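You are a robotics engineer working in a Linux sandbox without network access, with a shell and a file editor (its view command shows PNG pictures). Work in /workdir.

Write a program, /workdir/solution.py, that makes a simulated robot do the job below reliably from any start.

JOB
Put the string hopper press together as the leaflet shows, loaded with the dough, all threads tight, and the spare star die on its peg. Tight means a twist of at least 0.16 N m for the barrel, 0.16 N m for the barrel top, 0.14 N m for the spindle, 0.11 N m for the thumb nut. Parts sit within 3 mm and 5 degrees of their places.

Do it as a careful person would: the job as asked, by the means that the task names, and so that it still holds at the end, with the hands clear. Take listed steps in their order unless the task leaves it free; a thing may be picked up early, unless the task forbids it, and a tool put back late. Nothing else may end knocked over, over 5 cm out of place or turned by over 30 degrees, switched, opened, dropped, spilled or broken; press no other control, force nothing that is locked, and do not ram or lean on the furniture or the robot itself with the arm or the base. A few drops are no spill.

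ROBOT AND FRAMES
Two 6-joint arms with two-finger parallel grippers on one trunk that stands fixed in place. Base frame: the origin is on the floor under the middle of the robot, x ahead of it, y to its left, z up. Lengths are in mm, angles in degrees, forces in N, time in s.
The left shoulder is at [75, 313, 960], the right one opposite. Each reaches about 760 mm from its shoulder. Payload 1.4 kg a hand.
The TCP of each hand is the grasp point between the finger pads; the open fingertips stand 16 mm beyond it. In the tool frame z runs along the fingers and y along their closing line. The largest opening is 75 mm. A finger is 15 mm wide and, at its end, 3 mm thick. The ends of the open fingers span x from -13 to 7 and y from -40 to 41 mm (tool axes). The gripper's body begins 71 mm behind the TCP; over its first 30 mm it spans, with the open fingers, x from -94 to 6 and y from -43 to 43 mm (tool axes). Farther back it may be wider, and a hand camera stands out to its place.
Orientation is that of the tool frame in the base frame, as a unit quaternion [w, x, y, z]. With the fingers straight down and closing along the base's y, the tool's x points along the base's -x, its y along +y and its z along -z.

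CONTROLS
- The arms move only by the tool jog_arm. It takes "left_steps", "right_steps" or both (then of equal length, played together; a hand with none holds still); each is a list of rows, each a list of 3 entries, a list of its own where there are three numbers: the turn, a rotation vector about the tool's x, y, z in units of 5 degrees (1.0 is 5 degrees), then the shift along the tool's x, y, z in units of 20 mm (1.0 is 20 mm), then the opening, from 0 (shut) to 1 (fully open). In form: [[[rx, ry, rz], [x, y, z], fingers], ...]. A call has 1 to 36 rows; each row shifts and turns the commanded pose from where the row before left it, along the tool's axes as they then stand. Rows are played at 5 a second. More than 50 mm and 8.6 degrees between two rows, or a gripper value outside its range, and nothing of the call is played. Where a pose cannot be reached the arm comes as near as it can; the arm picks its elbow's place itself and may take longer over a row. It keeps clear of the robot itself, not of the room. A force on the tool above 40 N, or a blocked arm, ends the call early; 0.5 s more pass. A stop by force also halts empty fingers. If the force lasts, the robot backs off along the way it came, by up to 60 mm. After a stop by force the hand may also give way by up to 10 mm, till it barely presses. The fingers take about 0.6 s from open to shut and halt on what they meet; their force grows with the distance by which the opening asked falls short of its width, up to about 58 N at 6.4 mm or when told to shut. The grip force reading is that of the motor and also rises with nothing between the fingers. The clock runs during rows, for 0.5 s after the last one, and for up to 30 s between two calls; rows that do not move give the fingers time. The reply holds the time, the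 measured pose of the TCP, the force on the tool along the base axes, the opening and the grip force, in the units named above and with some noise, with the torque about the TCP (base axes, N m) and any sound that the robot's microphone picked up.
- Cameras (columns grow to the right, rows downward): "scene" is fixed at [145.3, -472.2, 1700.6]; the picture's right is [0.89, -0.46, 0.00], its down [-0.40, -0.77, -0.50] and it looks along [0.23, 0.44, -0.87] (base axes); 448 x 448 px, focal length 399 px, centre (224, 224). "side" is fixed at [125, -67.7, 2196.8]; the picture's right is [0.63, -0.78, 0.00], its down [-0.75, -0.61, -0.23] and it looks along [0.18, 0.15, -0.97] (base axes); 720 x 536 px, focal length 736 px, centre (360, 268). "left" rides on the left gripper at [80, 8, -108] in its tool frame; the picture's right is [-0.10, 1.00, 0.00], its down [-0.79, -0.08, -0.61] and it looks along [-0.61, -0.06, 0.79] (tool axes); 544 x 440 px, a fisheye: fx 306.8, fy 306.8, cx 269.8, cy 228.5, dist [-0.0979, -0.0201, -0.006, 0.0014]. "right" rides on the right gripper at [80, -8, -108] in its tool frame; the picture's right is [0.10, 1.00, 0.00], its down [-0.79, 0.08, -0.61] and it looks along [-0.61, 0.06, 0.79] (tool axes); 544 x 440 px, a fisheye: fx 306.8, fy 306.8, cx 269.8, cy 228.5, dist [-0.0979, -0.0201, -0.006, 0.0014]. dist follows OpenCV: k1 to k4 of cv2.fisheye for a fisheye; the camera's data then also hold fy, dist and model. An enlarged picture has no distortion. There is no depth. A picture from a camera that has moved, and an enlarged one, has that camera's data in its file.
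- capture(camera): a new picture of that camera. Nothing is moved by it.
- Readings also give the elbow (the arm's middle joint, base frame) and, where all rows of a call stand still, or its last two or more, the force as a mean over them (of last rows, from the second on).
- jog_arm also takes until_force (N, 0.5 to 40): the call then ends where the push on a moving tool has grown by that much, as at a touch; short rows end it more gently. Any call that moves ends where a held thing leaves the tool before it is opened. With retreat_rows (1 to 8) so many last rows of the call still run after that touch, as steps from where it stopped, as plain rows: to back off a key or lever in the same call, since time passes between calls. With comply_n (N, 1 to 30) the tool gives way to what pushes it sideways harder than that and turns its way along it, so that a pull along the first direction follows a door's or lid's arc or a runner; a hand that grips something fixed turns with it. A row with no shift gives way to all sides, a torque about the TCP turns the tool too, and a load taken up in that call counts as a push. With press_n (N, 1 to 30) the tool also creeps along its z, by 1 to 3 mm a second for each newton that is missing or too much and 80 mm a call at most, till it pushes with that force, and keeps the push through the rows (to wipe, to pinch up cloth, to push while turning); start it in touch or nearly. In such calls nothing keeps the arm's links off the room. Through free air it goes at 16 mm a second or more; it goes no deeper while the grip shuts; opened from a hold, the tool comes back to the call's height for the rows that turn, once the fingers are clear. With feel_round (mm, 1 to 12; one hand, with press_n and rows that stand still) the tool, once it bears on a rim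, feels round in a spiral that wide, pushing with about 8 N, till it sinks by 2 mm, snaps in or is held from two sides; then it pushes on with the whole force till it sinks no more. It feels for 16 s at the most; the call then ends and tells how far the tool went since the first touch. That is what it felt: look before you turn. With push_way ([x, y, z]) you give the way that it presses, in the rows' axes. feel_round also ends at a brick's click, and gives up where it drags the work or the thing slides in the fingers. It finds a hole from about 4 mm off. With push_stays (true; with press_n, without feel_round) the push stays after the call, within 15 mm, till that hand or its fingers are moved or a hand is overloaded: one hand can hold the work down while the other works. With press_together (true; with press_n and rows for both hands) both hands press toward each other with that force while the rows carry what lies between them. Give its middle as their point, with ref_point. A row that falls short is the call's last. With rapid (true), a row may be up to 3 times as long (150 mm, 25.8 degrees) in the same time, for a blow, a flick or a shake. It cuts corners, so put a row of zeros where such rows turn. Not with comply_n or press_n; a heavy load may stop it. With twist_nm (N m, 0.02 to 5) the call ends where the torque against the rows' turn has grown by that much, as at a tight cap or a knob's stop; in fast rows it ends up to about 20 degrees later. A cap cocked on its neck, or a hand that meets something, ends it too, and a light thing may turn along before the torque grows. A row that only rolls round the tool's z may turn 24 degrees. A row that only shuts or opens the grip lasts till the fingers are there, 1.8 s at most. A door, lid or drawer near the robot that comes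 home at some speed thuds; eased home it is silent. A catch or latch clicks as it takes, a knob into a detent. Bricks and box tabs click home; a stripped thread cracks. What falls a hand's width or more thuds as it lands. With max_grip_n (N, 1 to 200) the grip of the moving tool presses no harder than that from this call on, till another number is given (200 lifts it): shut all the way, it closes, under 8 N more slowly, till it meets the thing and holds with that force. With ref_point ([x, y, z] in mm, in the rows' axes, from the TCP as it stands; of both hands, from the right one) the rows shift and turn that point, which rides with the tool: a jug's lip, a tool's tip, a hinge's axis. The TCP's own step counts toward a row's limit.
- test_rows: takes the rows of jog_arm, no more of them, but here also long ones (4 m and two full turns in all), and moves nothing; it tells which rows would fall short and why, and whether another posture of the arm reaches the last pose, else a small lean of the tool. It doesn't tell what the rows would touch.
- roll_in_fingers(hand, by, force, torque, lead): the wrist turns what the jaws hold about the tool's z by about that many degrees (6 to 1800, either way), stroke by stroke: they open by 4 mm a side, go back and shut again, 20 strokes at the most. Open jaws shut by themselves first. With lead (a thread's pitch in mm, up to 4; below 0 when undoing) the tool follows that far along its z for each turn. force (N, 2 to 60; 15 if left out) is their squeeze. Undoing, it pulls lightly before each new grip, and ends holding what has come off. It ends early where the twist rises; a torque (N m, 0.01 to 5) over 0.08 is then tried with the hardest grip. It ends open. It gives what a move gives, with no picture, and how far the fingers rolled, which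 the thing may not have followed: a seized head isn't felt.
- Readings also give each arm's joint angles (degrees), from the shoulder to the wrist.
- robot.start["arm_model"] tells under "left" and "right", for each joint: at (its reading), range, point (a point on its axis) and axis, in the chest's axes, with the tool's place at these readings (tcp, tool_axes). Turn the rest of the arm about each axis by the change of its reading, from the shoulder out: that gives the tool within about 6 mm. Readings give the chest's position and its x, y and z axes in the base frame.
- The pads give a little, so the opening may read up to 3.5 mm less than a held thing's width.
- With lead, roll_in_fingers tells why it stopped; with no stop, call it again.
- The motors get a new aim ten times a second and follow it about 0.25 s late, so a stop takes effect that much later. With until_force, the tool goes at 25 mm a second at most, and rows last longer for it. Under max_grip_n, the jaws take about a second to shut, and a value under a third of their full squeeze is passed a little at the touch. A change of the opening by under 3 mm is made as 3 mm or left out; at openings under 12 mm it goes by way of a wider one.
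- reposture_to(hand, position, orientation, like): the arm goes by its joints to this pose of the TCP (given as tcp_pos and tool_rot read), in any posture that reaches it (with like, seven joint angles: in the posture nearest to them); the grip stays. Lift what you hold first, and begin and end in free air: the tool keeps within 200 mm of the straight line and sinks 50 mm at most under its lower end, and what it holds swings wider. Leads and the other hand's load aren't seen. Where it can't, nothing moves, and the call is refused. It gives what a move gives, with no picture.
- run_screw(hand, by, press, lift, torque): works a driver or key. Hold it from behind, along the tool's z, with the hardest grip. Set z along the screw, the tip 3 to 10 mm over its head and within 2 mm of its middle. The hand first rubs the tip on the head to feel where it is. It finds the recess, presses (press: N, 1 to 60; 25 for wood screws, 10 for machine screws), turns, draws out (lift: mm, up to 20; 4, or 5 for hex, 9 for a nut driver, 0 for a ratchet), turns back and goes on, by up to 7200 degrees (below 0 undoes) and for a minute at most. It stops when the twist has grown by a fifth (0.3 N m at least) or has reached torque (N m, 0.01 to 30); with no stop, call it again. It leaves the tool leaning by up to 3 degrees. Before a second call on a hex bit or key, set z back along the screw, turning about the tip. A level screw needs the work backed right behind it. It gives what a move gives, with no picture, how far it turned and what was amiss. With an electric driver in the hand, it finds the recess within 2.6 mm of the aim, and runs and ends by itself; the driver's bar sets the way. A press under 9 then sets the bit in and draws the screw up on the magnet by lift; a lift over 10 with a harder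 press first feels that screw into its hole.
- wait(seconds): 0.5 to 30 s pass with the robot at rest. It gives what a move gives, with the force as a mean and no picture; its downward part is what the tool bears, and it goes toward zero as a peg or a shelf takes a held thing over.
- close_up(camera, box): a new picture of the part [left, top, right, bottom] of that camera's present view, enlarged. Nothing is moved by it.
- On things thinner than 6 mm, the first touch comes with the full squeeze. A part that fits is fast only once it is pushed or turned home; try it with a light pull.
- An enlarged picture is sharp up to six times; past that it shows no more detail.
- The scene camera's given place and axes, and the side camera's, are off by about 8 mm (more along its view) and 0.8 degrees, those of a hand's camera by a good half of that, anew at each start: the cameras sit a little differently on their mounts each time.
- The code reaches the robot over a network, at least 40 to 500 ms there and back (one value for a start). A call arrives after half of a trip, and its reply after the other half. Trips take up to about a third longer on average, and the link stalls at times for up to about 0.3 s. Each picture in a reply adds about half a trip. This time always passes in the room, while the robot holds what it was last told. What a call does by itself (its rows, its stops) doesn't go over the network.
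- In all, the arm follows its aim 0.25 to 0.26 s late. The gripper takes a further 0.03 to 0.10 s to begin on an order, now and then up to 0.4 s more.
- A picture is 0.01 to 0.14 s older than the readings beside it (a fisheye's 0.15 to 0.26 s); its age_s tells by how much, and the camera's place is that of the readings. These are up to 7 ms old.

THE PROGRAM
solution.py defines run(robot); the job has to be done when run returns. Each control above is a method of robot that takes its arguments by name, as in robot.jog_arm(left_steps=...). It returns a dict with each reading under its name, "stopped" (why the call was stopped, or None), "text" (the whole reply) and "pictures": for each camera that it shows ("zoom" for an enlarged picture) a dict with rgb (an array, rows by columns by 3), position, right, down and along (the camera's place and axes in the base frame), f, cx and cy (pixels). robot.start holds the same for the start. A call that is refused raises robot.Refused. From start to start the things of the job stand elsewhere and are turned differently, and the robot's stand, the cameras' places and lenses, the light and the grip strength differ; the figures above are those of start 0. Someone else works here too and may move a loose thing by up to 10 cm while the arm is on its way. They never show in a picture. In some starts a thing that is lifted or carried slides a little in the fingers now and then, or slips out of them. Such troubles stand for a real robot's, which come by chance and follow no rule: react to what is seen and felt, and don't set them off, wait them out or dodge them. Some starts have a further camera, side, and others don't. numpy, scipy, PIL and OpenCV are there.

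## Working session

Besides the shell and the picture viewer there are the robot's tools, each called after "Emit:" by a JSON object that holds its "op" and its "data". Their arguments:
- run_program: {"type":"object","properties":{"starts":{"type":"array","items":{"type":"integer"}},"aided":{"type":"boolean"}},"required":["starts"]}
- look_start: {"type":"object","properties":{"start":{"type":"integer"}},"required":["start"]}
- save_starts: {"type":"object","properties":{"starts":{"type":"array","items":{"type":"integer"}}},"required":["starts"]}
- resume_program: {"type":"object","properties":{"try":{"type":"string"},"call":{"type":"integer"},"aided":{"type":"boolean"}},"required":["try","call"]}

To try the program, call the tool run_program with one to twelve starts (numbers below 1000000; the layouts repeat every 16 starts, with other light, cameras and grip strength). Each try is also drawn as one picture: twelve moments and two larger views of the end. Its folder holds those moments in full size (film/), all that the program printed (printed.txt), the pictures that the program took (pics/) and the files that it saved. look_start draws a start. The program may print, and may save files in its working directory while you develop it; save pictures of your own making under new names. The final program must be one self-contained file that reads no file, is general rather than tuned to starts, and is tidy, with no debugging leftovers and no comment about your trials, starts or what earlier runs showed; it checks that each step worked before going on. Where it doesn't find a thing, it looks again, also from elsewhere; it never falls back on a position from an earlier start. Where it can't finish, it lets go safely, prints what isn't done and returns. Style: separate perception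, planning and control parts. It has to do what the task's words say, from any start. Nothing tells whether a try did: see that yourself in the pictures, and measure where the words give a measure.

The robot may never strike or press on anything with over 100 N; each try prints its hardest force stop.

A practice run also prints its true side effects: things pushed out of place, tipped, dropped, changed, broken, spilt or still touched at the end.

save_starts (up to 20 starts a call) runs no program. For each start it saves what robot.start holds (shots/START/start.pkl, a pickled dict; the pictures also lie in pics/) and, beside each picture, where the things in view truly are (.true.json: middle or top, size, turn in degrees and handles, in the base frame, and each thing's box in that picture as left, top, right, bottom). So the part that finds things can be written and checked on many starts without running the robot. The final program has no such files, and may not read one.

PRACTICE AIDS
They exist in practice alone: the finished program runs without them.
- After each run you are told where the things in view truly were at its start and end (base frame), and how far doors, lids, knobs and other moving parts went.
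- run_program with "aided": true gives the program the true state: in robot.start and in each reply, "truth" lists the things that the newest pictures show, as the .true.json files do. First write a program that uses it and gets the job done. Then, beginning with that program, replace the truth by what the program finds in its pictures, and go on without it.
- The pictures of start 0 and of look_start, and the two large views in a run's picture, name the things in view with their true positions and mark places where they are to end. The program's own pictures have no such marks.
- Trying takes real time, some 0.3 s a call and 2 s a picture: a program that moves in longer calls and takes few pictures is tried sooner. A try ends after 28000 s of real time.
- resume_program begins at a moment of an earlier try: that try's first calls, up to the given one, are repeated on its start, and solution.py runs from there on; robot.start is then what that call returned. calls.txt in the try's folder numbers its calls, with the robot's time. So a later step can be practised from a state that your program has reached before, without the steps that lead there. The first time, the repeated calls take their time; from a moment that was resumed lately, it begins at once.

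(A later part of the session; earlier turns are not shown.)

```bash
cd /workdir; cat src/*.py > solution.py; python3 -m py_compile solution.py && echo ok; wc solution.py; grep -n "open(\|pickle\|truth\|print(" solution.py; grep -n "#" solution.py | grep -v "# ====" | head -150
```

```text
ok
  2705  15447 125835 solution.py
2646:                print(f"Attempt {attempt} {aim} failed: {trouble}.")
2702:        print("The press is together, and the star die is on its peg.")
2704:        print(f"Stopped: {trouble}. Not done:", ", ".join(kind.name for kind in open_parts))
24:# What the calculations raise if a picture or a reading makes no sense.
29:# Geometry
336:# The kit and the robot. Each part has its own frame, with z up from its underside.
340:PLATE = (-25.0, 183.6, 135.6, 30.0)     # middle along x, length, width, corner radius
341:PEG_X = -89.1                           # the stand's frame lies on the axis of its ring
344:SQUARE_MOUTH = 241.5                    # the handle's height when it meets the spindle's square
351:    width: float                # the part's width there,
352:    height: float               # the height of the fingertips on it,
353:    leeway: float = 2.0         # and how far that may be off
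355:    bite: float = 9.0           # how much less than the width the fingers are asked for
356:    floor: float = 0.0          # the height of what lies under the fingertips
373:    colours: tuple              # the colour classes that it shows
376:    grip: Grip                  # for carrying it
377:    twirl: Grip = None          # for turning it down its thread
378:    waist: Grip = None          # for taking it when it has fallen over
379:    leans: tuple = ()           # the angles at which it may come to rest after a fall
380:    tilt: float = 10.0          # the tilt of the hand that suits it best
382:    period: float = 0.0         # the turn after which it looks the same; 0 if it is round
383:    rest: float = TRAY_FLOOR    # the height over the table at which it waits
384:    holder: tuple = ()          # shapes that stay behind when it is taken
385:    patch: tuple = ()           # the shapes that show its colour, if not all do
386:    pierced: bool = None        # whether the middle of its top is a hole, if that tells it apart
387:    seat: tuple = (0, 0, 0)     # its place in the stand's frame
388:    mouth: float = 0.0          # the height of its underside when it first meets the press,
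389:    play: float = 0.8           # how far aside it may be there,
390:    release: float = 0.0        # and the height at which it is let go or its thread begins
391:    rocking: float = 3.5        # how far it may lean in its seat
393:    tight: float = 0.0          # the twist in N m that it needs
501:FINGERTIP = np.array([0.6, 0.0, 16.0])      # the middle between the fingers' ends, in tool axes
503:# Cuts through a finger: z, back edge inside and outside, thickness in front and at the back.
507:# Balls (x, y, z, radius) round the gripper's body, its camera and the wrist.
511:TRUNK = box((-80, 160), (-390, 390), (0, 900))      # with the shelf that the arms stand on
585:# Perception: pictures, and fitting models to their edges
589:FIELD_ANGLE = 1.25      # radians off a camera's axis up to which its lens model is trusted
592:EDGE_NOISE = 1.2        # pixels
847:# Perception: searching a picture for a part
850:WORK_AREA = ((120.0, 800.0), (-560.0, 640.0))       # what the arms can reach of the table
851:CLOSE = 2.0     # pixels for a millimetre, from which a part's edges alone tell what it is
852:SURE = 0.5      # the score over which a sighting needs no other to bear it out
901:    core = apply(lying, UP * kind.height * share)       # where the patch's middle lies on it
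947:        if lean % 180:      # its colour hardly tells which way round a lying part is
1014:# Perception: where the hands and the stand truly are
1019:# An arm's errors, six of each: of its joints' zeros, of its foot, of its tool, the joints'
1020:# play, their sag under load, and a slack that holds only near the present posture.
1116:# How a part may slip in the fingers: by how much it drops, and by how much it pivots.
1127:        self.fitted = {}        # the parts in the press, with their poses in the stand's frame
1128:        self.loose = {}         # the other parts, with their poses,
1129:        self.trust = {}         # how sure these are,
1130:        self.sightings = []     # all places where one seemed to be,
1131:        self.refuted = []       # and those where it turned out not to be
1132:        self.homes = {}         # where each part was first taken from
1133:        self.tried = []         # the places and bearings at which a hand has tried the present part
1199:        if kind is HANDLE:      # It looks much the same when it lies upside down.
1203:        # From close by, polished steel shows the colours of its surroundings.
1260:        # Upright edges look like level ones that run along the line of sight.
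1413:# Planning: postures, grasps and paths
1420:RISE = 15.0         # how far over its mouth a part is brought before it is lined up
1649:        # The hand comes wound back, with as long a first stroke before it as it can have.
1808:# Control: one arm with its hand and camera
1812:# The joints trail their orders: by their friction (degrees), and by their load (N m a degree).
1816:JOINT_PACE = 6.0        # degrees a row that a joint can keep up with
1844:        self.bias = np.zeros(6)                 # the lead that the joints need near this posture
1845:        self.held = self.grip = None            # the part in the hand, and how it is gripped
1846:        self.first_hold = self.hold = None      # its pose in tool axes, as taken and as last seen
1847:        self.source = None                      # the place, bearing and tilt for setting it down
1848:        self.mishaps = 0                        # how often it has failed to go in since
1850:    # Where the hand is
1895:    # Its camera
1931:    # Its motions
2121:# Control: the job
2124:# Looks at the stand from which an arm learns its errors: distance, turn, tilt and roll.
2127:# Places to look for parts from: ahead, aside of the stand's first place, and the hand's turn.
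2129:# The tray on which each part is looked for first.
2132:DRAG = 11.0             # about what it takes to slide the stand
2134:LAST_STRETCH = 45.0     # the end of a thread, which is turned in small steps
2147:        self.middle = 0.0       # the y of the stand as it was found, between the two trays
2149:        self.working = self.arms[SIDES[0]]      # the arm that has moved last
2151:    # Getting about
2187:    # Getting to know the table
2301:        # The fingers reach round the ring a little, so that the pull wedges it between them.
2322:    # Taking a part
2344:            if kind in self.world.homes:    # it may be in the press, which the next attempt checks
2396:    # Bringing it to its seat
2458:            # The fingers cannot follow it into its recess, so it falls the last little way.
2500:    # Threads
2620:    # The job as a whole
2629:                self.count_in(arm)      # it may have fallen in, which the next attempt checks
```

Emit:
{"op": "run_program", "data": {"starts": [107,108,109,110,111,112,113,114,115,116,118,120]}}

```text
start 107: the program ran to its end; ended at 1618 s after 739 calls; force stops 0; side effects: none; picture: runs/071_start107/film.png
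truly, at the start (base frame, mm): press stand middle [514.0, 171.0, 761.0], turned 19.0 degrees; brass die middle [415.0, 355.0, 735.0], turned -90.0 degrees; star die middle [415.0, 460.0, 735.0], turned -90.0 degrees; dough roll middle [536.0, 488.0, 751.0], turned 91.0 degrees; piston middle [410.0, -51.0, 736.0], turned -89.0 degrees; cross handle middle [487.0, -99.0, 731.0], turned -89.0 degrees; barrel middle [565.0, -47.0, 765.0], turned -89.0 degrees; barrel top middle [530.0, 384.0, 742.0], turned -80.0 degrees; spindle middle [568.0, -152.0, 769.0], turned -89.0 degrees; thumb nut middle [413.0, -156.0, 736.0], turned -89.0 degrees; parts tray middle [480.0, 415.0, 727.0], turned -90.0 degrees; parts tray middle [487.0, -109.0, 733.0], turned -89.0 degrees
truly, at the end (base frame, mm): press stand middle [406.0, 127.0, 761.0], turned 19.0 degrees; brass die middle [429.0, 136.0, 800.0], turned -124.0 degrees; star die middle [345.0, 107.0, 741.0], turned -100.0 degrees; dough roll middle [430.0, 134.0, 829.0], turned 47.0 degrees; piston middle [429.0, 135.0, 868.0], turned -68.0 degrees; cross handle middle [429.0, 136.0, 961.0], turned -37.0 degrees; barrel middle [429.0, 135.0, 831.0], turned -19.0 degrees; barrel top middle [429.0, 135.0, 880.0], turned -55.0 degrees; spindle middle [429.0, 135.0, 927.0], turned -37.0 degrees; thumb nut middle [429.0, 135.0, 974.0], turned 3.0 degrees; parts tray middle [480.0, 415.0, 727.0], turned -90.0 degrees; parts tray middle [487.0, -109.0, 733.0], turned -89.0 degrees
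The press is together, and the star die is on its peg.

start 108: the program ran to its end; ended at 1391 s after 745 calls; force stops 0; side effects: none; picture: runs/071_start108/film.png
truly, at the start (base frame, mm): press stand middle [497.0, 54.0, 761.0], turned 124.0 degrees; brass die middle [365.0, 255.0, 735.0], turned -90.0 degrees; star die middle [365.0, 360.0, 735.0], turned -90.0 degrees; dough roll middle [523.0, 376.0, 751.0], turned 178.0 degrees; piston middle [353.0, -154.0, 736.0], turned -93.0 degrees; cross handle middle [425.0, -208.0, 731.0], turned -93.0 degrees; barrel middle [508.0, -163.0, 765.0], turned -93.0 degrees; barrel top middle [485.0, 255.0, 742.0], turned -90.0 degrees; spindle middle [502.0, -268.0, 769.0], turned -93.0 degrees; thumb nut middle [347.0, -258.0, 736.0], turned -93.0 degrees; parts tray middle [424.0, -218.0, 733.0], turned -93.0 degrees; parts tray middle [430.0, 315.0, 727.0], turned -90.0 degrees
truly, at the end (base frame, mm): press stand middle [355.0, 39.0, 761.0], turned 126.0 degrees; brass die middle [340.0, 59.0, 800.0], turned -121.0 degrees; star die middle [393.0, -12.0, 741.0], turned -142.0 degrees; dough roll middle [342.0, 58.0, 829.0], turned 132.0 degrees; piston middle [340.0, 59.0, 868.0], turned -68.0 degrees; cross handle middle [340.0, 59.0, 961.0], turned -166.0 degrees; barrel middle [340.0, 59.0, 831.0], turned 1.0 degrees; barrel top middle [340.0, 59.0, 880.0], turned -63.0 degrees; spindle middle [340.0, 59.0, 927.0], turned 14.0 degrees; thumb nut middle [340.0, 59.0, 974.0], turned -17.0 degrees; parts tray middle [430.0, 315.0, 727.0], turned -90.0 degrees; parts tray middle [424.0, -218.0, 733.0], turned -93.0 degrees; yellow t-shirt middle [482.0, 650.0, 742.0],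 its own corners (two of the hem, then the upper outer ends) [[431.0, 627.0, 723.0], [486.0, 656.0, 722.0], [515.0, 588.0, 721.0], [438.0, 765.0, 721.0]], the middle of its top edge [528.0, 685.0, 722.0], 22% lying open
The press is together, and the star die is on its peg.

start 109: the program ran to its end; ended at 1510 s after 695 calls; force stops 0; side effects: none; picture: runs/071_start109/film.png
truly, at the start (base frame, mm): press stand middle [530.0, -40.0, 761.0], turned 172.0 degrees; brass die middle [370.0, 173.0, 735.0], turned -92.0 degrees; star die middle [374.0, 278.0, 735.0], turned -92.0 degrees; dough roll middle [471.0, 287.0, 751.0], turned -19.0 degrees; piston middle [332.0, -216.0, 736.0], turned -92.0 degrees; cross handle middle [405.0, -269.0, 731.0], turned -92.0 degrees; barrel middle [487.0, -222.0, 765.0], turned -92.0 degrees; barrel top middle [543.0, 153.0, 742.0], turned -124.0 degrees; spindle middle [483.0, -327.0, 769.0], turned -92.0 degrees; thumb nut middle [328.0, -321.0, 736.0], turned -92.0 degrees; parts tray middle [405.0, -279.0, 733.0], turned -92.0 degrees; parts tray middle [437.0, 231.0, 727.0], turned -92.0 degrees
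truly, at the end (base frame, mm): press stand middle [378.0, -30.0, 761.0], turned 175.0 degrees; star die middle [441.0, -35.0, 741.0], turned -129.0 degrees; dough roll middle [353.0, -29.0, 829.0], turned -65.0 degrees; piston middle [354.0, -29.0, 868.0], turned -67.0 degrees; cross handle middle [353.0, -28.0, 961.0], turned -166.0 degrees; barrel middle [353.0, -28.0, 831.0], turned 0.0 degrees; barrel top middle [353.0, -28.0, 880.0], turned -102.0 degrees; spindle middle [353.0, -28.0, 927.0], turned 14.0 degrees; thumb nut middle [353.0, -28.0, 974.0], turned 19.0 degrees; parts tray middle [405.0, -279.0, 733.0], turned -92.0 degrees; yellow t-shirt middle [482.0, 550.0, 742.0], its own corners (two of the hem, then the upper outer ends) [[431.0, 527.0, 723.0], [486.0, 556.0, 722.0], [515.0, 488.0, 721.0], [438.0, 665.0, 721.0]], the middle of its top edge [527.0, 585.0, 722.0], 22% lying open; parts tray middle [437.0, 231.0, 727.0], turned -92.0 degrees
Attempt 1 to fit the barrel top failed: the barrel top is not as it was.
The press is together, and the star die is on its peg.

start 110: the program ran to its end; ended at 1546 s after 863 calls; force stops 0; side effects: none; picture: runs/071_start110/film.png
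truly, at the start (base frame, mm): press stand middle [543.0, 121.0, 761.0], turned -176.0 degrees; brass die middle [439.0, 294.0, 735.0], turned -88.0 degrees; star die middle [435.0, 399.0, 735.0], turned -88.0 degrees; dough roll middle [508.0, 376.0, 751.0], turned 164.0 degrees; piston middle [398.0, -116.0, 736.0], turned -89.0 degrees; cross handle middle [474.0, -165.0, 731.0], turned -89.0 degrees; barrel middle [553.0, -114.0, 765.0], turned -89.0 degrees; barrel top middle [586.0, 316.0, 742.0], turned 177.0 degrees; spindle middle [555.0, -219.0, 769.0], turned -89.0 degrees; thumb nut middle [400.0, -221.0, 736.0], turned -89.0 degrees; parts tray middle [502.0, 357.0, 727.0], turned -88.0 degrees; parts tray middle [474.0, -175.0, 733.0], turned -89.0 degrees
truly, at the end (base frame, mm): press stand middle [404.0, 60.0, 761.0], turned -170.0 degrees; brass die middle [378.0, 55.0, 800.0], turned -125.0 degrees; star die middle [466.0, 72.0, 741.0], turned -134.0 degrees; dough roll middle [380.0, 57.0, 829.0], turned 113.0 degrees; piston middle [380.0, 55.0, 868.0], turned -70.0 degrees; cross handle middle [379.0, 55.0, 961.0], turned 171.0 degrees; barrel middle [379.0, 55.0, 831.0], turned -1.0 degrees; barrel top middle [379.0, 55.0, 880.0], turned -163.0 degrees; spindle middle [379.0, 55.0, 927.0], turned -11.0 degrees; thumb nut middle [379.0, 55.0, 974.0], turned -22.0 degrees; parts tray middle [502.0, 357.0, 727.0], turned -88.0 degrees; parts tray middle [474.0, -175.0, 733.0], turned -89.0 degrees; yellow t-shirt middle [532.0, 700.0, 742.0], its own corners (two of the hem, then the upper outer ends) [[481.0, 676.0, 723.0], [536.0, 706.0, 722.0], [565.0, 638.0, 721.0], [488.0, 815.0, 721.0]], the middle of its top edge [578.0, 735.0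, 722.0], 22% lying open
Attempt 1 to fit the cross handle failed: the cross handle does not go in.
The press is together, and the star die is on its peg.

start 111: the program ran to its end; ended at 1501 s after 771 calls; force stops 0; side effects: none; picture: runs/071_start111/film.png
truly, at the start (base frame, mm): press stand middle [529.0, 29.0, 761.0], turned 8.0 degrees; brass die middle [357.0, 268.0, 735.0], turned -89.0 degrees; star die middle [355.0, 373.0, 735.0], turned -89.0 degrees; dough roll middle [465.0, 353.0, 751.0], turned 18.0 degrees; piston middle [339.0, -168.0, 736.0], turned -86.0 degrees; cross handle middle [417.0, -212.0, 731.0], turned -86.0 degrees; barrel middle [494.0, -157.0, 765.0], turned -86.0 degrees; barrel top middle [477.0, 270.0, 742.0], turned -89.0 degrees; spindle middle [501.0, -262.0, 769.0], turned -86.0 degrees; thumb nut middle [346.0, -272.0, 736.0], turned -86.0 degrees; parts tray middle [418.0, -222.0, 733.0], turned -86.0 degrees; parts tray middle [421.0, 329.0, 727.0], turned -89.0 degrees
truly, at the end (base frame, mm): press stand middle [369.0, -7.0, 761.0], turned 4.0 degrees; brass die middle [394.0, -6.0, 800.0], turned 49.0 degrees; star die middle [304.0, -11.0, 741.0], turned 114.0 degrees; dough roll middle [395.0, -6.0, 829.0], turned -34.0 degrees; piston middle [394.0, -5.0, 868.0], turned -69.0 degrees; cross handle middle [394.0, -6.0, 961.0], turned -180.0 degrees; barrel middle [394.0, -5.0, 831.0], turned 3.0 degrees; barrel top middle [394.0, -5.0, 880.0], turned -64.0 degrees; spindle middle [394.0, -5.0, 927.0], turned 2.0 degrees; thumb nut middle [394.0, -5.0, 974.0], turned 6.0 degrees; parts tray middle [421.0, 329.0, 727.0], turned -89.0 degrees; parts tray middle [418.0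, -222.0, 733.0], turned -86.0 degrees; yellow t-shirt middle [482.0, 650.0, 742.0], its own corners (two of the hem, then the upper outer ends) [[431.0, 627.0, 723.0], [486.0, 656.0, 722.0], [515.0, 588.0, 721.0], [438.0, 765.0, 721.0]], the middle of its top edge [528.0, 685.0, 722.0], 22% lying open
Attempt 1 to fit the brass die failed: a move was stopped: stopped in row 17 (left hand): the held thing left the tool; the commanded pose is now the measured one.
Attempt 1 to fit the dough failed: the dough is not as it was.
The press is together, and the star die is on its peg.

start 112: the program ran to its end; ended at 1361 s after 715 calls; force stops 0; side effects: none; picture: runs/071_start112/film.png
truly, at the start (base frame, mm): press stand middle [520.0, 114.0, 761.0], turned 172.0 degrees; brass die middle [444.0, 320.0, 735.0], turned -93.0 degrees; star die middle [449.0, 424.0, 735.0], turned -93.0 degrees; dough roll middle [569.0, 418.0, 751.0], turned -93.0 degrees; piston middle [403.0, -112.0, 736.0], turned -83.0 degrees; cross handle middle [483.0, -152.0, 731.0], turned -83.0 degrees; barrel middle [556.0, -93.0, 765.0], turned -83.0 degrees; barrel top middle [590.0, 335.0, 742.0], turned -64.0 degrees; spindle middle [569.0, -197.0, 769.0], turned -83.0 degrees; thumb nut middle [416.0, -216.0, 736.0], turned -83.0 degrees; parts tray middle [512.0, 376.0, 727.0], turned -93.0 degrees
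truly, at the end (base frame, mm): press stand middle [403.0, 73.0, 761.0], turned 172.0 degrees; brass die middle [378.0, 77.0, 800.0], turned -132.0 degrees; star die middle [465.0, 65.0, 741.0], turned -136.0 degrees; dough roll middle [379.0, 76.0, 829.0], turned -139.0 degrees; piston middle [378.0, 77.0, 868.0], turned -58.0 degrees; cross handle middle [378.0, 77.0, 961.0], turned -104.0 degrees; barrel middle [378.0, 77.0, 831.0], turned 4.0 degrees; barrel top middle [378.0, 77.0, 880.0], turned -52.0 degrees; spindle middle [378.0, 77.0, 927.0], turned -15.0 degrees; thumb nut middle [378.0, 77.0, 974.0], turned -30.0 degrees; parts tray middle [512.0, 376.0, 727.0], turned -93.0 degrees; parts tray middle [484.0, -162.0, 733.0], turned -83.0 degrees; yellow t-shirt middle [532.0, 700.0, 742.0], its own corners (two of the hem, then the upper outer ends) [[481.0, 676.0, 723.0], [536.0, 706.0, 722.0], [565.0, 638.0, 721.0], [488.0, 815.0, 721.0]], the middle of its top edge [578.0, 735.0, 722.0], 22% lying open
The press is together, and the star die is on its peg.

start 113: the program ran to its end; ended at 1476 s after 643 calls; force stops 1, the hardest at 40 N; side effects: none; picture: runs/071_start113/film.png
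truly, at the start (base frame, mm): press stand middle [513.0, 50.0, 761.0], turned -79.0 degrees; brass die middle [312.0, 243.0, 735.0], turned -87.0 degrees; star die middle [307.0, 348.0, 735.0], turned -87.0 degrees; dough roll middle [386.0, 327.0, 751.0], turned -103.0 degrees; piston middle [303.0, -156.0, 736.0], turned -88.0 degrees; cross handle middle [380.0, -203.0, 731.0], turned -88.0 degrees; barrel middle [457.0, -150.0, 765.0], turned -88.0 degrees; barrel top middle [432.0, 233.0, 742.0], turned 72.0 degrees; spindle middle [462.0, -255.0, 769.0], turned -88.0 degrees; thumb nut middle [307.0, -261.0, 736.0], turned -88.0 degrees; parts tray middle [380.0, -213.0, 733.0], turned -88.0 degrees; parts tray middle [374.0, 306.0, 727.0], turned -87.0 degrees; leaflet middle [720.0, 109.0, 853.0], turned -92.0 degrees
truly, at the end (base frame, mm): press stand middle [327.0, 37.0, 761.0], turned -88.0 degrees; brass die middle [327.0, 12.0, 800.0], turned -123.0 degrees; star die middle [325.0, 101.0, 741.0], turned -46.0 degrees; dough roll middle [329.0, 10.0, 829.0], turned -154.0 degrees; piston middle [327.0, 12.0, 868.0], turned -68.0 degrees; cross handle middle [328.0, 12.0, 961.0], turned -171.0 degrees; barrel middle [328.0, 12.0, 831.0], turned 3.0 degrees; barrel top middle [328.0, 12.0, 880.0], turned 93.0 degrees; spindle middle [328.0, 12.0, 927.0], turned 12.0 degrees; thumb nut middle [307.0, -261.0, 736.0], turned -88.0 degrees; parts tray middle [374.0, 306.0, 727.0], turned -87.0 degrees; parts tray middle [380.0, -213.0, 733.0], turned -88.0 degrees; yellow t-shirt middle [432.0, 650.0, 742.0], its own corners (two of the hem, then the upper outer ends) [[381.0, 627.0, 723.0], [436.0, 656.0, 722.0], [465.0, 588.0, 721.0], [388.0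, 765.0, 721.0]], the middle of its top edge [478.0, 685.0, 722.0], 22% lying open
Attempt 1 to fit the thumb nut failed: a move was stopped: stopped in row 2 (right hand): the force on the tool passed its limit at 40 N (the readings are from after the stop); the commanded pose is now the measured one.
Attempt 2 to fit the thumb nut failed: the thumb nut cannot be reached.
Attempt 3 to fit the thumb nut failed: the thumb nut cannot be reached.
Attempt 4 to fit the thumb nut failed: the thumb nut cannot be reached.
Attempt 5 to fit the thumb nut failed: the thumb nut cannot be reached.
Attempt 6 to fit the thumb nut failed: the thumb nut cannot be reached.
Attempt 7 to fit the thumb nut failed: the thumb nut cannot be reached.
Attempt 8 to fit the thumb nut failed: the thumb nut cannot be reached.
Attempt 9 to fit the thumb nut failed: the thumb nut cannot be reached.
Attempt 10 to fit the thumb nut failed: the thumb nut cannot be reached.
Attempt 11 to fit the thumb nut failed: the thumb nut cannot be reached.
Attempt 12 to fit the thumb nut failed: the thumb nut cannot be reached.
Attempt 13 to fit the thumb nut failed: the thumb nut cannot be reached.
Attempt 14 to fit the thumb nut failed: the thumb nut cannot be reached.
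Stopped: it was not possible to fit the thumb nut. Not done: thumb nut

start 114: the program ran to its end; ended at 1554 s after 716 calls; force stops 0; side effects: none; picture: runs/071_start114/film.png
truly, at the start (base frame, mm): press stand middle [490.0, 51.0, 761.0], turned 75.0 degrees; brass die middle [410.0, 252.0, 735.0], turned -91.0 degrees; star die middle [411.0, 357.0, 735.0], turned -91.0 degrees; dough roll middle [603.0, 370.0, 751.0], turned 15.0 degrees; piston middle [386.0, -156.0, 736.0], turned -92.0 degrees; cross handle middle [459.0, -208.0, 731.0], turned -92.0 degrees; barrel middle [541.0, -160.0, 765.0], turned -92.0 degrees; barrel top middle [563.0, 277.0, 742.0], turned 123.0 degrees; spindle middle [538.0, -265.0, 769.0], turned -92.0 degrees; thumb nut middle [383.0, -260.0, 736.0], turned -92.0 degrees; parts tray middle [476.0, 311.0, 727.0], turned -91.0 degrees; parts tray middle [459.0, -218.0, 733.0], turned -92.0 degrees
truly, at the end (base frame, mm): press stand middle [390.0, 46.0, 761.0], turned 74.0 degrees; brass die middle [396.0, 71.0, 800.0], turned -120.0 degrees; star die middle [373.0, -15.0, 741.0], turned -164.0 degrees; dough roll middle [396.0, 69.0, 829.0], turned -29.0 degrees; piston middle [398.0, 70.0, 868.0], turned -64.0 degrees; cross handle middle [397.0, 70.0, 961.0], turned -114.0 degrees; barrel middle [397.0, 70.0, 831.0], turned 1.0 degrees; barrel top middle [397.0, 70.0, 880.0], turned 142.0 degrees; spindle middle [397.0, 70.0, 927.0], turned -23.0 degrees; thumb nut middle [397.0, 70.0, 974.0], turned -18.0 degrees; parts tray middle [476.0, 311.0, 727.0], turned -91.0 degrees; parts tray middle [459.0, -218.0, 733.0], turned -92.0 degrees; yellow t-shirt middle [532.0,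 650.0, 742.0], its own corners (two of the hem, then the upper outer ends) [[481.0, 626.0, 723.0], [536.0, 656.0, 722.0], [565.0, 588.0, 721.0], [488.0, 765.0, 721.0]], the middle of its top edge [578.0, 685.0, 722.0], 22% lying open
The press is together, and the star die is on its peg.

start 115: the program ran to its end; ended at 1952 s after 1022 calls; force stops 0; side effects: none; picture: runs/071_start115/film.png
truly, at the start (base frame, mm): press stand middle [533.0, 50.0, 761.0], turned -33.0 degrees; brass die middle [496.0, 263.0, 735.0], turned -86.0 degrees; star die middle [488.0, 367.0, 735.0], turned -86.0 degrees; dough roll middle [564.0, 280.0, 751.0], turned -79.0 degrees; piston middle [434.0, -164.0, 736.0], turned -88.0 degrees; cross handle middle [511.0, -210.0, 731.0], turned -88.0 degrees; barrel middle [589.0, -157.0, 765.0], turned -88.0 degrees; barrel top middle [652.0, 296.0, 742.0], turned -42.0 degrees; spindle middle [594.0, -262.0, 769.0], turned -88.0 degrees; thumb nut middle [439.0, -269.0, 736.0], turned -88.0 degrees; yellow t-shirt middle [582.0, 650.0, 742.0], its own corners (two of the hem, then the upper outer ends) [[531.0, 626.0, 723.0], [586.0, 656.0, 722.0], [615.0, 588.0, 721.0], [538.0, 765.0, 721.0]], the middle of its top edge [628.0, 685.0, 722.0], 22% lying open; parts tray middle [556.0, 328.0, 727.0], turned -86.0 degrees
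truly, at the end (base frame, mm): press stand middle [462.0, 18.0, 761.0], turned -39.0 degrees; brass die middle [482.0, 2.0, 800.0], turned -115.0 degrees; star die middle [412.0, 58.0, 741.0], turned -144.0 degrees; dough roll middle [484.0, 2.0, 829.0], turned -111.0 degrees; piston middle [483.0, 2.0, 868.0], turned -37.0 degrees; cross handle middle [511.0, -210.0, 731.0], turned -88.0 degrees; barrel middle [482.0, 2.0, 831.0], turned -37.0 degrees; barrel top middle [482.0, 2.0, 880.0], turned -33.0 degrees; spindle middle [594.0, -262.0, 769.0], turned -88.0 degrees; thumb nut middle [439.0, -268.0, 736.0], turned -88.0 degrees; parts tray middle [556.0, 327.0, 727.0], turned -86.0 degrees; parts tray middle [512.0, -220.0, 733.0], turned -88.0 degrees; yellow t-shirt middle [582.0, 650.0, 742.0], its own corners (two of the hem, then the upper outer ends) [[531.0, 626.0, 723.0], [586.0, 656.0, 722.0], [615.0, 588.0, 721.0], [538.0, 765.0, 721.0]], the middle of its top edge [628.0, 685.0, 722.0], 22% lying open
Attempt 1 to fit the star die failed: the stand is not to be seen.
Attempt 1 to fit the piston failed: a move was stopped: stopped in row 7 (right hand): the held thing left the tool; the commanded pose is now the measured one.
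Attempt 1 to fit the spindle failed: the spindle is not as it was.
Attempt 2 to fit the spindle failed: the spindle is not as it was.
Attempt 3 to fit the spindle failed: the spindle is not as it was.
Attempt 4 to fit the spindle failed: the spindle is not as it was.
Attempt 5 to fit the spindle failed: the spindle is not to be seen.
Attempt 6 to fit the spindle failed: the spindle is not to be seen.
Attempt 7 to fit the spindle failed: the spindle is not to be seen.
Attempt 8 to fit the spindle failed: the spindle is not to be seen.
Attempt 9 to fit the spindle failed: the spindle is not as it was.
Attempt 10 to fit the spindle failed: the spindle is not as it was.
Attempt 11 to fit the spindle failed: the spindle is not to be seen.
Attempt 12 to fit the spindle failed: the spindle is not to be seen.
Attempt 13 to fit the spindle failed: the spindle is not to be seen.
Attempt 14 to fit the spindle failed: the spindle is not to be seen.
Stopped: it was not possible to fit the spindle. Not done: spindle, cross handle, thumb nut

start 116: the program ran to its end; ended at 1371 s after 693 calls; force stops 0; side effects: none; picture: runs/071_start116/film.png
truly, at the start (base frame, mm): press stand middle [437.0, 146.0, 761.0], turned 25.0 degrees; brass die middle [367.0, 351.0, 735.0], turned -89.0 degrees; star die middle [366.0, 456.0, 735.0], turned -89.0 degrees; dough roll middle [430.0, 410.0, 751.0], turned -108.0 degrees; piston middle [365.0, -53.0, 736.0], turned -90.0 degrees; cross handle middle [440.0, -104.0, 731.0], turned -90.0 degrees; barrel middle [520.0, -54.0, 765.0], turned -90.0 degrees; barrel top middle [526.0, 357.0, 742.0], turned -63.0 degrees; spindle middle [519.0, -159.0, 769.0], turned -90.0 degrees; thumb nut middle [364.0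, -158.0, 736.0], turned -90.0 degrees; parts tray middle [431.0, 412.0, 727.0], turned -89.0 degrees; parts tray middle [440.0, -114.0, 733.0], turned -90.0 degrees
truly, at the end (base frame, mm): press stand middle [399.0, 134.0, 761.0], turned 39.0 degrees; brass die middle [419.0, 150.0, 800.0], turned -154.0 degrees; star die middle [349.0, 94.0, 741.0], turned -173.0 degrees; dough roll middle [417.0, 149.0, 829.0], turned -178.0 degrees; piston middle [419.0, 151.0, 868.0], turned -63.0 degrees; cross handle middle [419.0, 150.0, 961.0], turned -41.0 degrees; barrel middle [419.0, 150.0, 831.0], turned -16.0 degrees; barrel top middle [419.0, 150.0, 880.0], turned -36.0 degrees; spindle middle [419.0, 150.0, 927.0], turned -41.0 degrees; thumb nut middle [419.0, 150.0, 974.0], turned 7.0 degrees; parts tray middle [431.0, 412.0, 727.0], turned -89.0 degrees; parts tray middle [439.0, -114.0, 733.0], turned -90.0 degrees; yellow t-shirt middle [482.0, 750.0, 742.0], its own corners (two of the hem, then the upper outer ends) [[431.0, 727.0, 723.0], [486.0, 756.0, 722.0], [514.0, 688.0, 721.0], [438.0, 865.0, 721.0]], the middle of its top edge [527.0, 785.0, 722.0], 22% lying open
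Attempt 1 to fit the dough failed: the dough is not to be seen in the hand.
Attempt 2 to fit the dough failed: the dough is not in its seat.
Attempt 1 to fit the thumb nut failed: the thumb nut is not as it was.
The press is together, and the star die is on its peg.

start 118: the program ran to its end; ended at 1477 s after 781 calls; force stops 0; side effects: press dough broken; picture: runs/071_start118/film.png
truly, at the start (base frame, mm): press stand middle [500.0, 110.0, 761.0], turned 93.0 degrees; brass die middle [412.0, 320.0, 735.0], turned -89.0 degrees; star die middle [411.0, 425.0, 735.0], turned -89.0 degrees; dough roll middle [561.0, 414.0, 751.0], turned -116.0 degrees; piston middle [393.0, -106.0, 736.0], turned -88.0 degrees; cross handle middle [469.0, -153.0, 731.0], turned -88.0 degrees; barrel middle [547.0, -101.0, 765.0], turned -88.0 degrees; barrel top middle [514.0, 323.0, 742.0], turned -18.0 degrees; spindle middle [550.0, -206.0, 769.0], turned -88.0 degrees; thumb nut middle [395.0, -211.0, 736.0], turned -88.0 degrees; parts tray middle [477.0, 381.0, 727.0], turned -89.0 degrees; parts tray middle [469.0, -163.0, 733.0], turned -88.0 degrees
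truly, at the end (base frame, mm): press stand middle [390.0, 70.0, 761.0], turned 105.0 degrees; brass die middle [384.0, 95.0, 800.0], turned -123.0 degrees; star die middle [406.0, 8.0, 741.0], turned -147.0 degrees; dough roll middle [385.0, 93.0, 829.0], turned -154.0 degrees; piston middle [384.0, 94.0, 868.0], turned -71.0 degrees; cross handle middle [384.0, 94.0, 961.0], turned -114.0 degrees; barrel middle [384.0, 94.0, 831.0], turned -13.0 degrees; barrel top middle [384.0, 94.0, 880.0], turned 8.0 degrees; spindle middle [384.0, 94.0, 927.0], turned -23.0 degrees; thumb nut middle [384.0, 94.0, 974.0], turned -18.0 degrees; parts tray middle [477.0, 381.0, 727.0], turned -89.0 degrees; parts tray middle [469.0, -164.0, 733.0], turned -88.0 degrees; yellow t-shirt middle [532.0, 700.0, 742.0], its own corners (two of the hem, then the upper outer ends) [[481.0, 676.0, 723.0], [536.0, 706.0, 722.0], [565.0, 638.0, 721.0], [488.0, 815.0, 721.0]], the middle of its top edge [578.0, 735.0, 722.0], 22% lying open
The press is together, and the star die is on its peg.

start 120: the program ran to its end; ended at 1394 s after 773 calls; force stops 0; side effects: none; picture: runs/071_start120/film.png
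truly, at the start (base frame, mm): press stand middle [573.0, 78.0, 761.0], turned 6.0 degrees; brass die middle [424.0, 261.0, 735.0], turned -87.0 degrees; star die middle [419.0, 366.0, 735.0], turned -87.0 degrees; dough roll middle [609.0, 389.0, 751.0], turned -113.0 degrees; piston middle [403.0, -140.0, 736.0], turned -96.0 degrees; cross handle middle [473.0, -198.0, 731.0], turned -96.0 degrees; barrel middle [558.0, -156.0, 765.0], turned -96.0 degrees; barrel top middle [518.0, 359.0, 742.0], turned 180.0 degrees; spindle middle [547.0, -260.0, 769.0], turned -96.0 degrees; thumb nut middle [393.0, -245.0, 736.0], turned -96.0 degrees; parts tray middle [486.0, 325.0, 727.0], turned -87.0 degrees; parts tray middle [472.0, -208.0, 733.0], turned -96.0 degrees
truly, at the end (base frame, mm): press stand middle [408.0, 30.0, 761.0], turned 8.0 degrees; brass die middle [433.0, 33.0, 800.0], turned -115.0 degrees; star die middle [344.0, 22.0, 741.0], turned -96.0 degrees; dough roll middle [434.0, 33.0, 829.0], turned -164.0 degrees; piston middle [432.0, 33.0, 868.0], turned -79.0 degrees; cross handle middle [433.0, 33.0, 961.0], turned -130.0 degrees; barrel middle [433.0, 33.0, 831.0], turned -32.0 degrees; barrel top middle [433.0, 33.0, 880.0], turned -165.0 degrees; spindle middle [433.0, 33.0, 927.0], turned -38.0 degrees; thumb nut middle [433.0, 33.0, 974.0], turned -28.0 degrees; parts tray middle [486.0, 325.0, 727.0], turned -87.0 degrees; parts tray middle [472.0, -208.0, 733.0], turned -96.0 degrees; yellow t-shirt middle [532.0, 650.0, 742.0], its own corners (two of the hem, then the upper outer ends) [[481.0, 626.0, 723.0], [536.0, 656.0, 722.0], [565.0, 588.0, 721.0], [488.0, 765.0, 721.0]], the middle of its top edge [578.0, 685.0, 722.0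], 22% lying open
The press is together, and the star die is on its peg.
```

```bash
cd /workdir; ls runs/071_start113 runs/071_start113/pics | head -40; tail -30 runs/071_start113/calls.txt | cut -c1-260
```

```text
runs/071_start113:
calls.txt
film
film.png
pics
printed.txt
solution.py

runs/071_start113/pics:
000_left.json
000_left.png
000_right.json
000_right.png
000_scene.json
000_scene.png
000_side.json
000_side.png
006_zoom.json
006_zoom.png
007_left.json
007_left.png
008_zoom.json
008_zoom.png
012_zoom.json
012_zoom.png
017_zoom.json
017_zoom.png
021_zoom.json
021_zoom.png
025_zoom.json
025_zoom.png
029_left.json
029_left.png
032_left.json
032_left.png
036_left.json
036_left.png
043_zoom.json
043_zoom.png
044_right.json
614 1276.8 s jog_arm
615 1295.8 s reposture_to
616 1297.2 s jog_arm
617 1299.4 s jog_arm
618 1318.6 s reposture_to
619 1320.0 s jog_arm
620 1322.2 s jog_arm
621 1340.5 s reposture_to
622 1341.8 s jog_arm
623 1344.0 s jog_arm
624 1362.0 s reposture_to
625 1363.3 s jog_arm
626 1365.5 s jog_arm
627 1383.9 s reposture_to
628 1385.2 s jog_arm
629 1387.4 s jog_arm
630 1405.1 s reposture_to
631 1406.4 s jog_arm
632 1408.6 s jog_arm
633 1425.8 s reposture_to
634 1427.3 s jog_arm
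635 1429.4 s jog_arm
636 1446.4 s reposture_to
637 1447.7 s jog_arm
638 1449.9 s jog_arm
639 1467.3 s reposture_to
640 1468.7 s jog_arm
641 1470.9 s jog_arm
642 1471.8 s reposture_to
643 1475.4 s jog_arm
```

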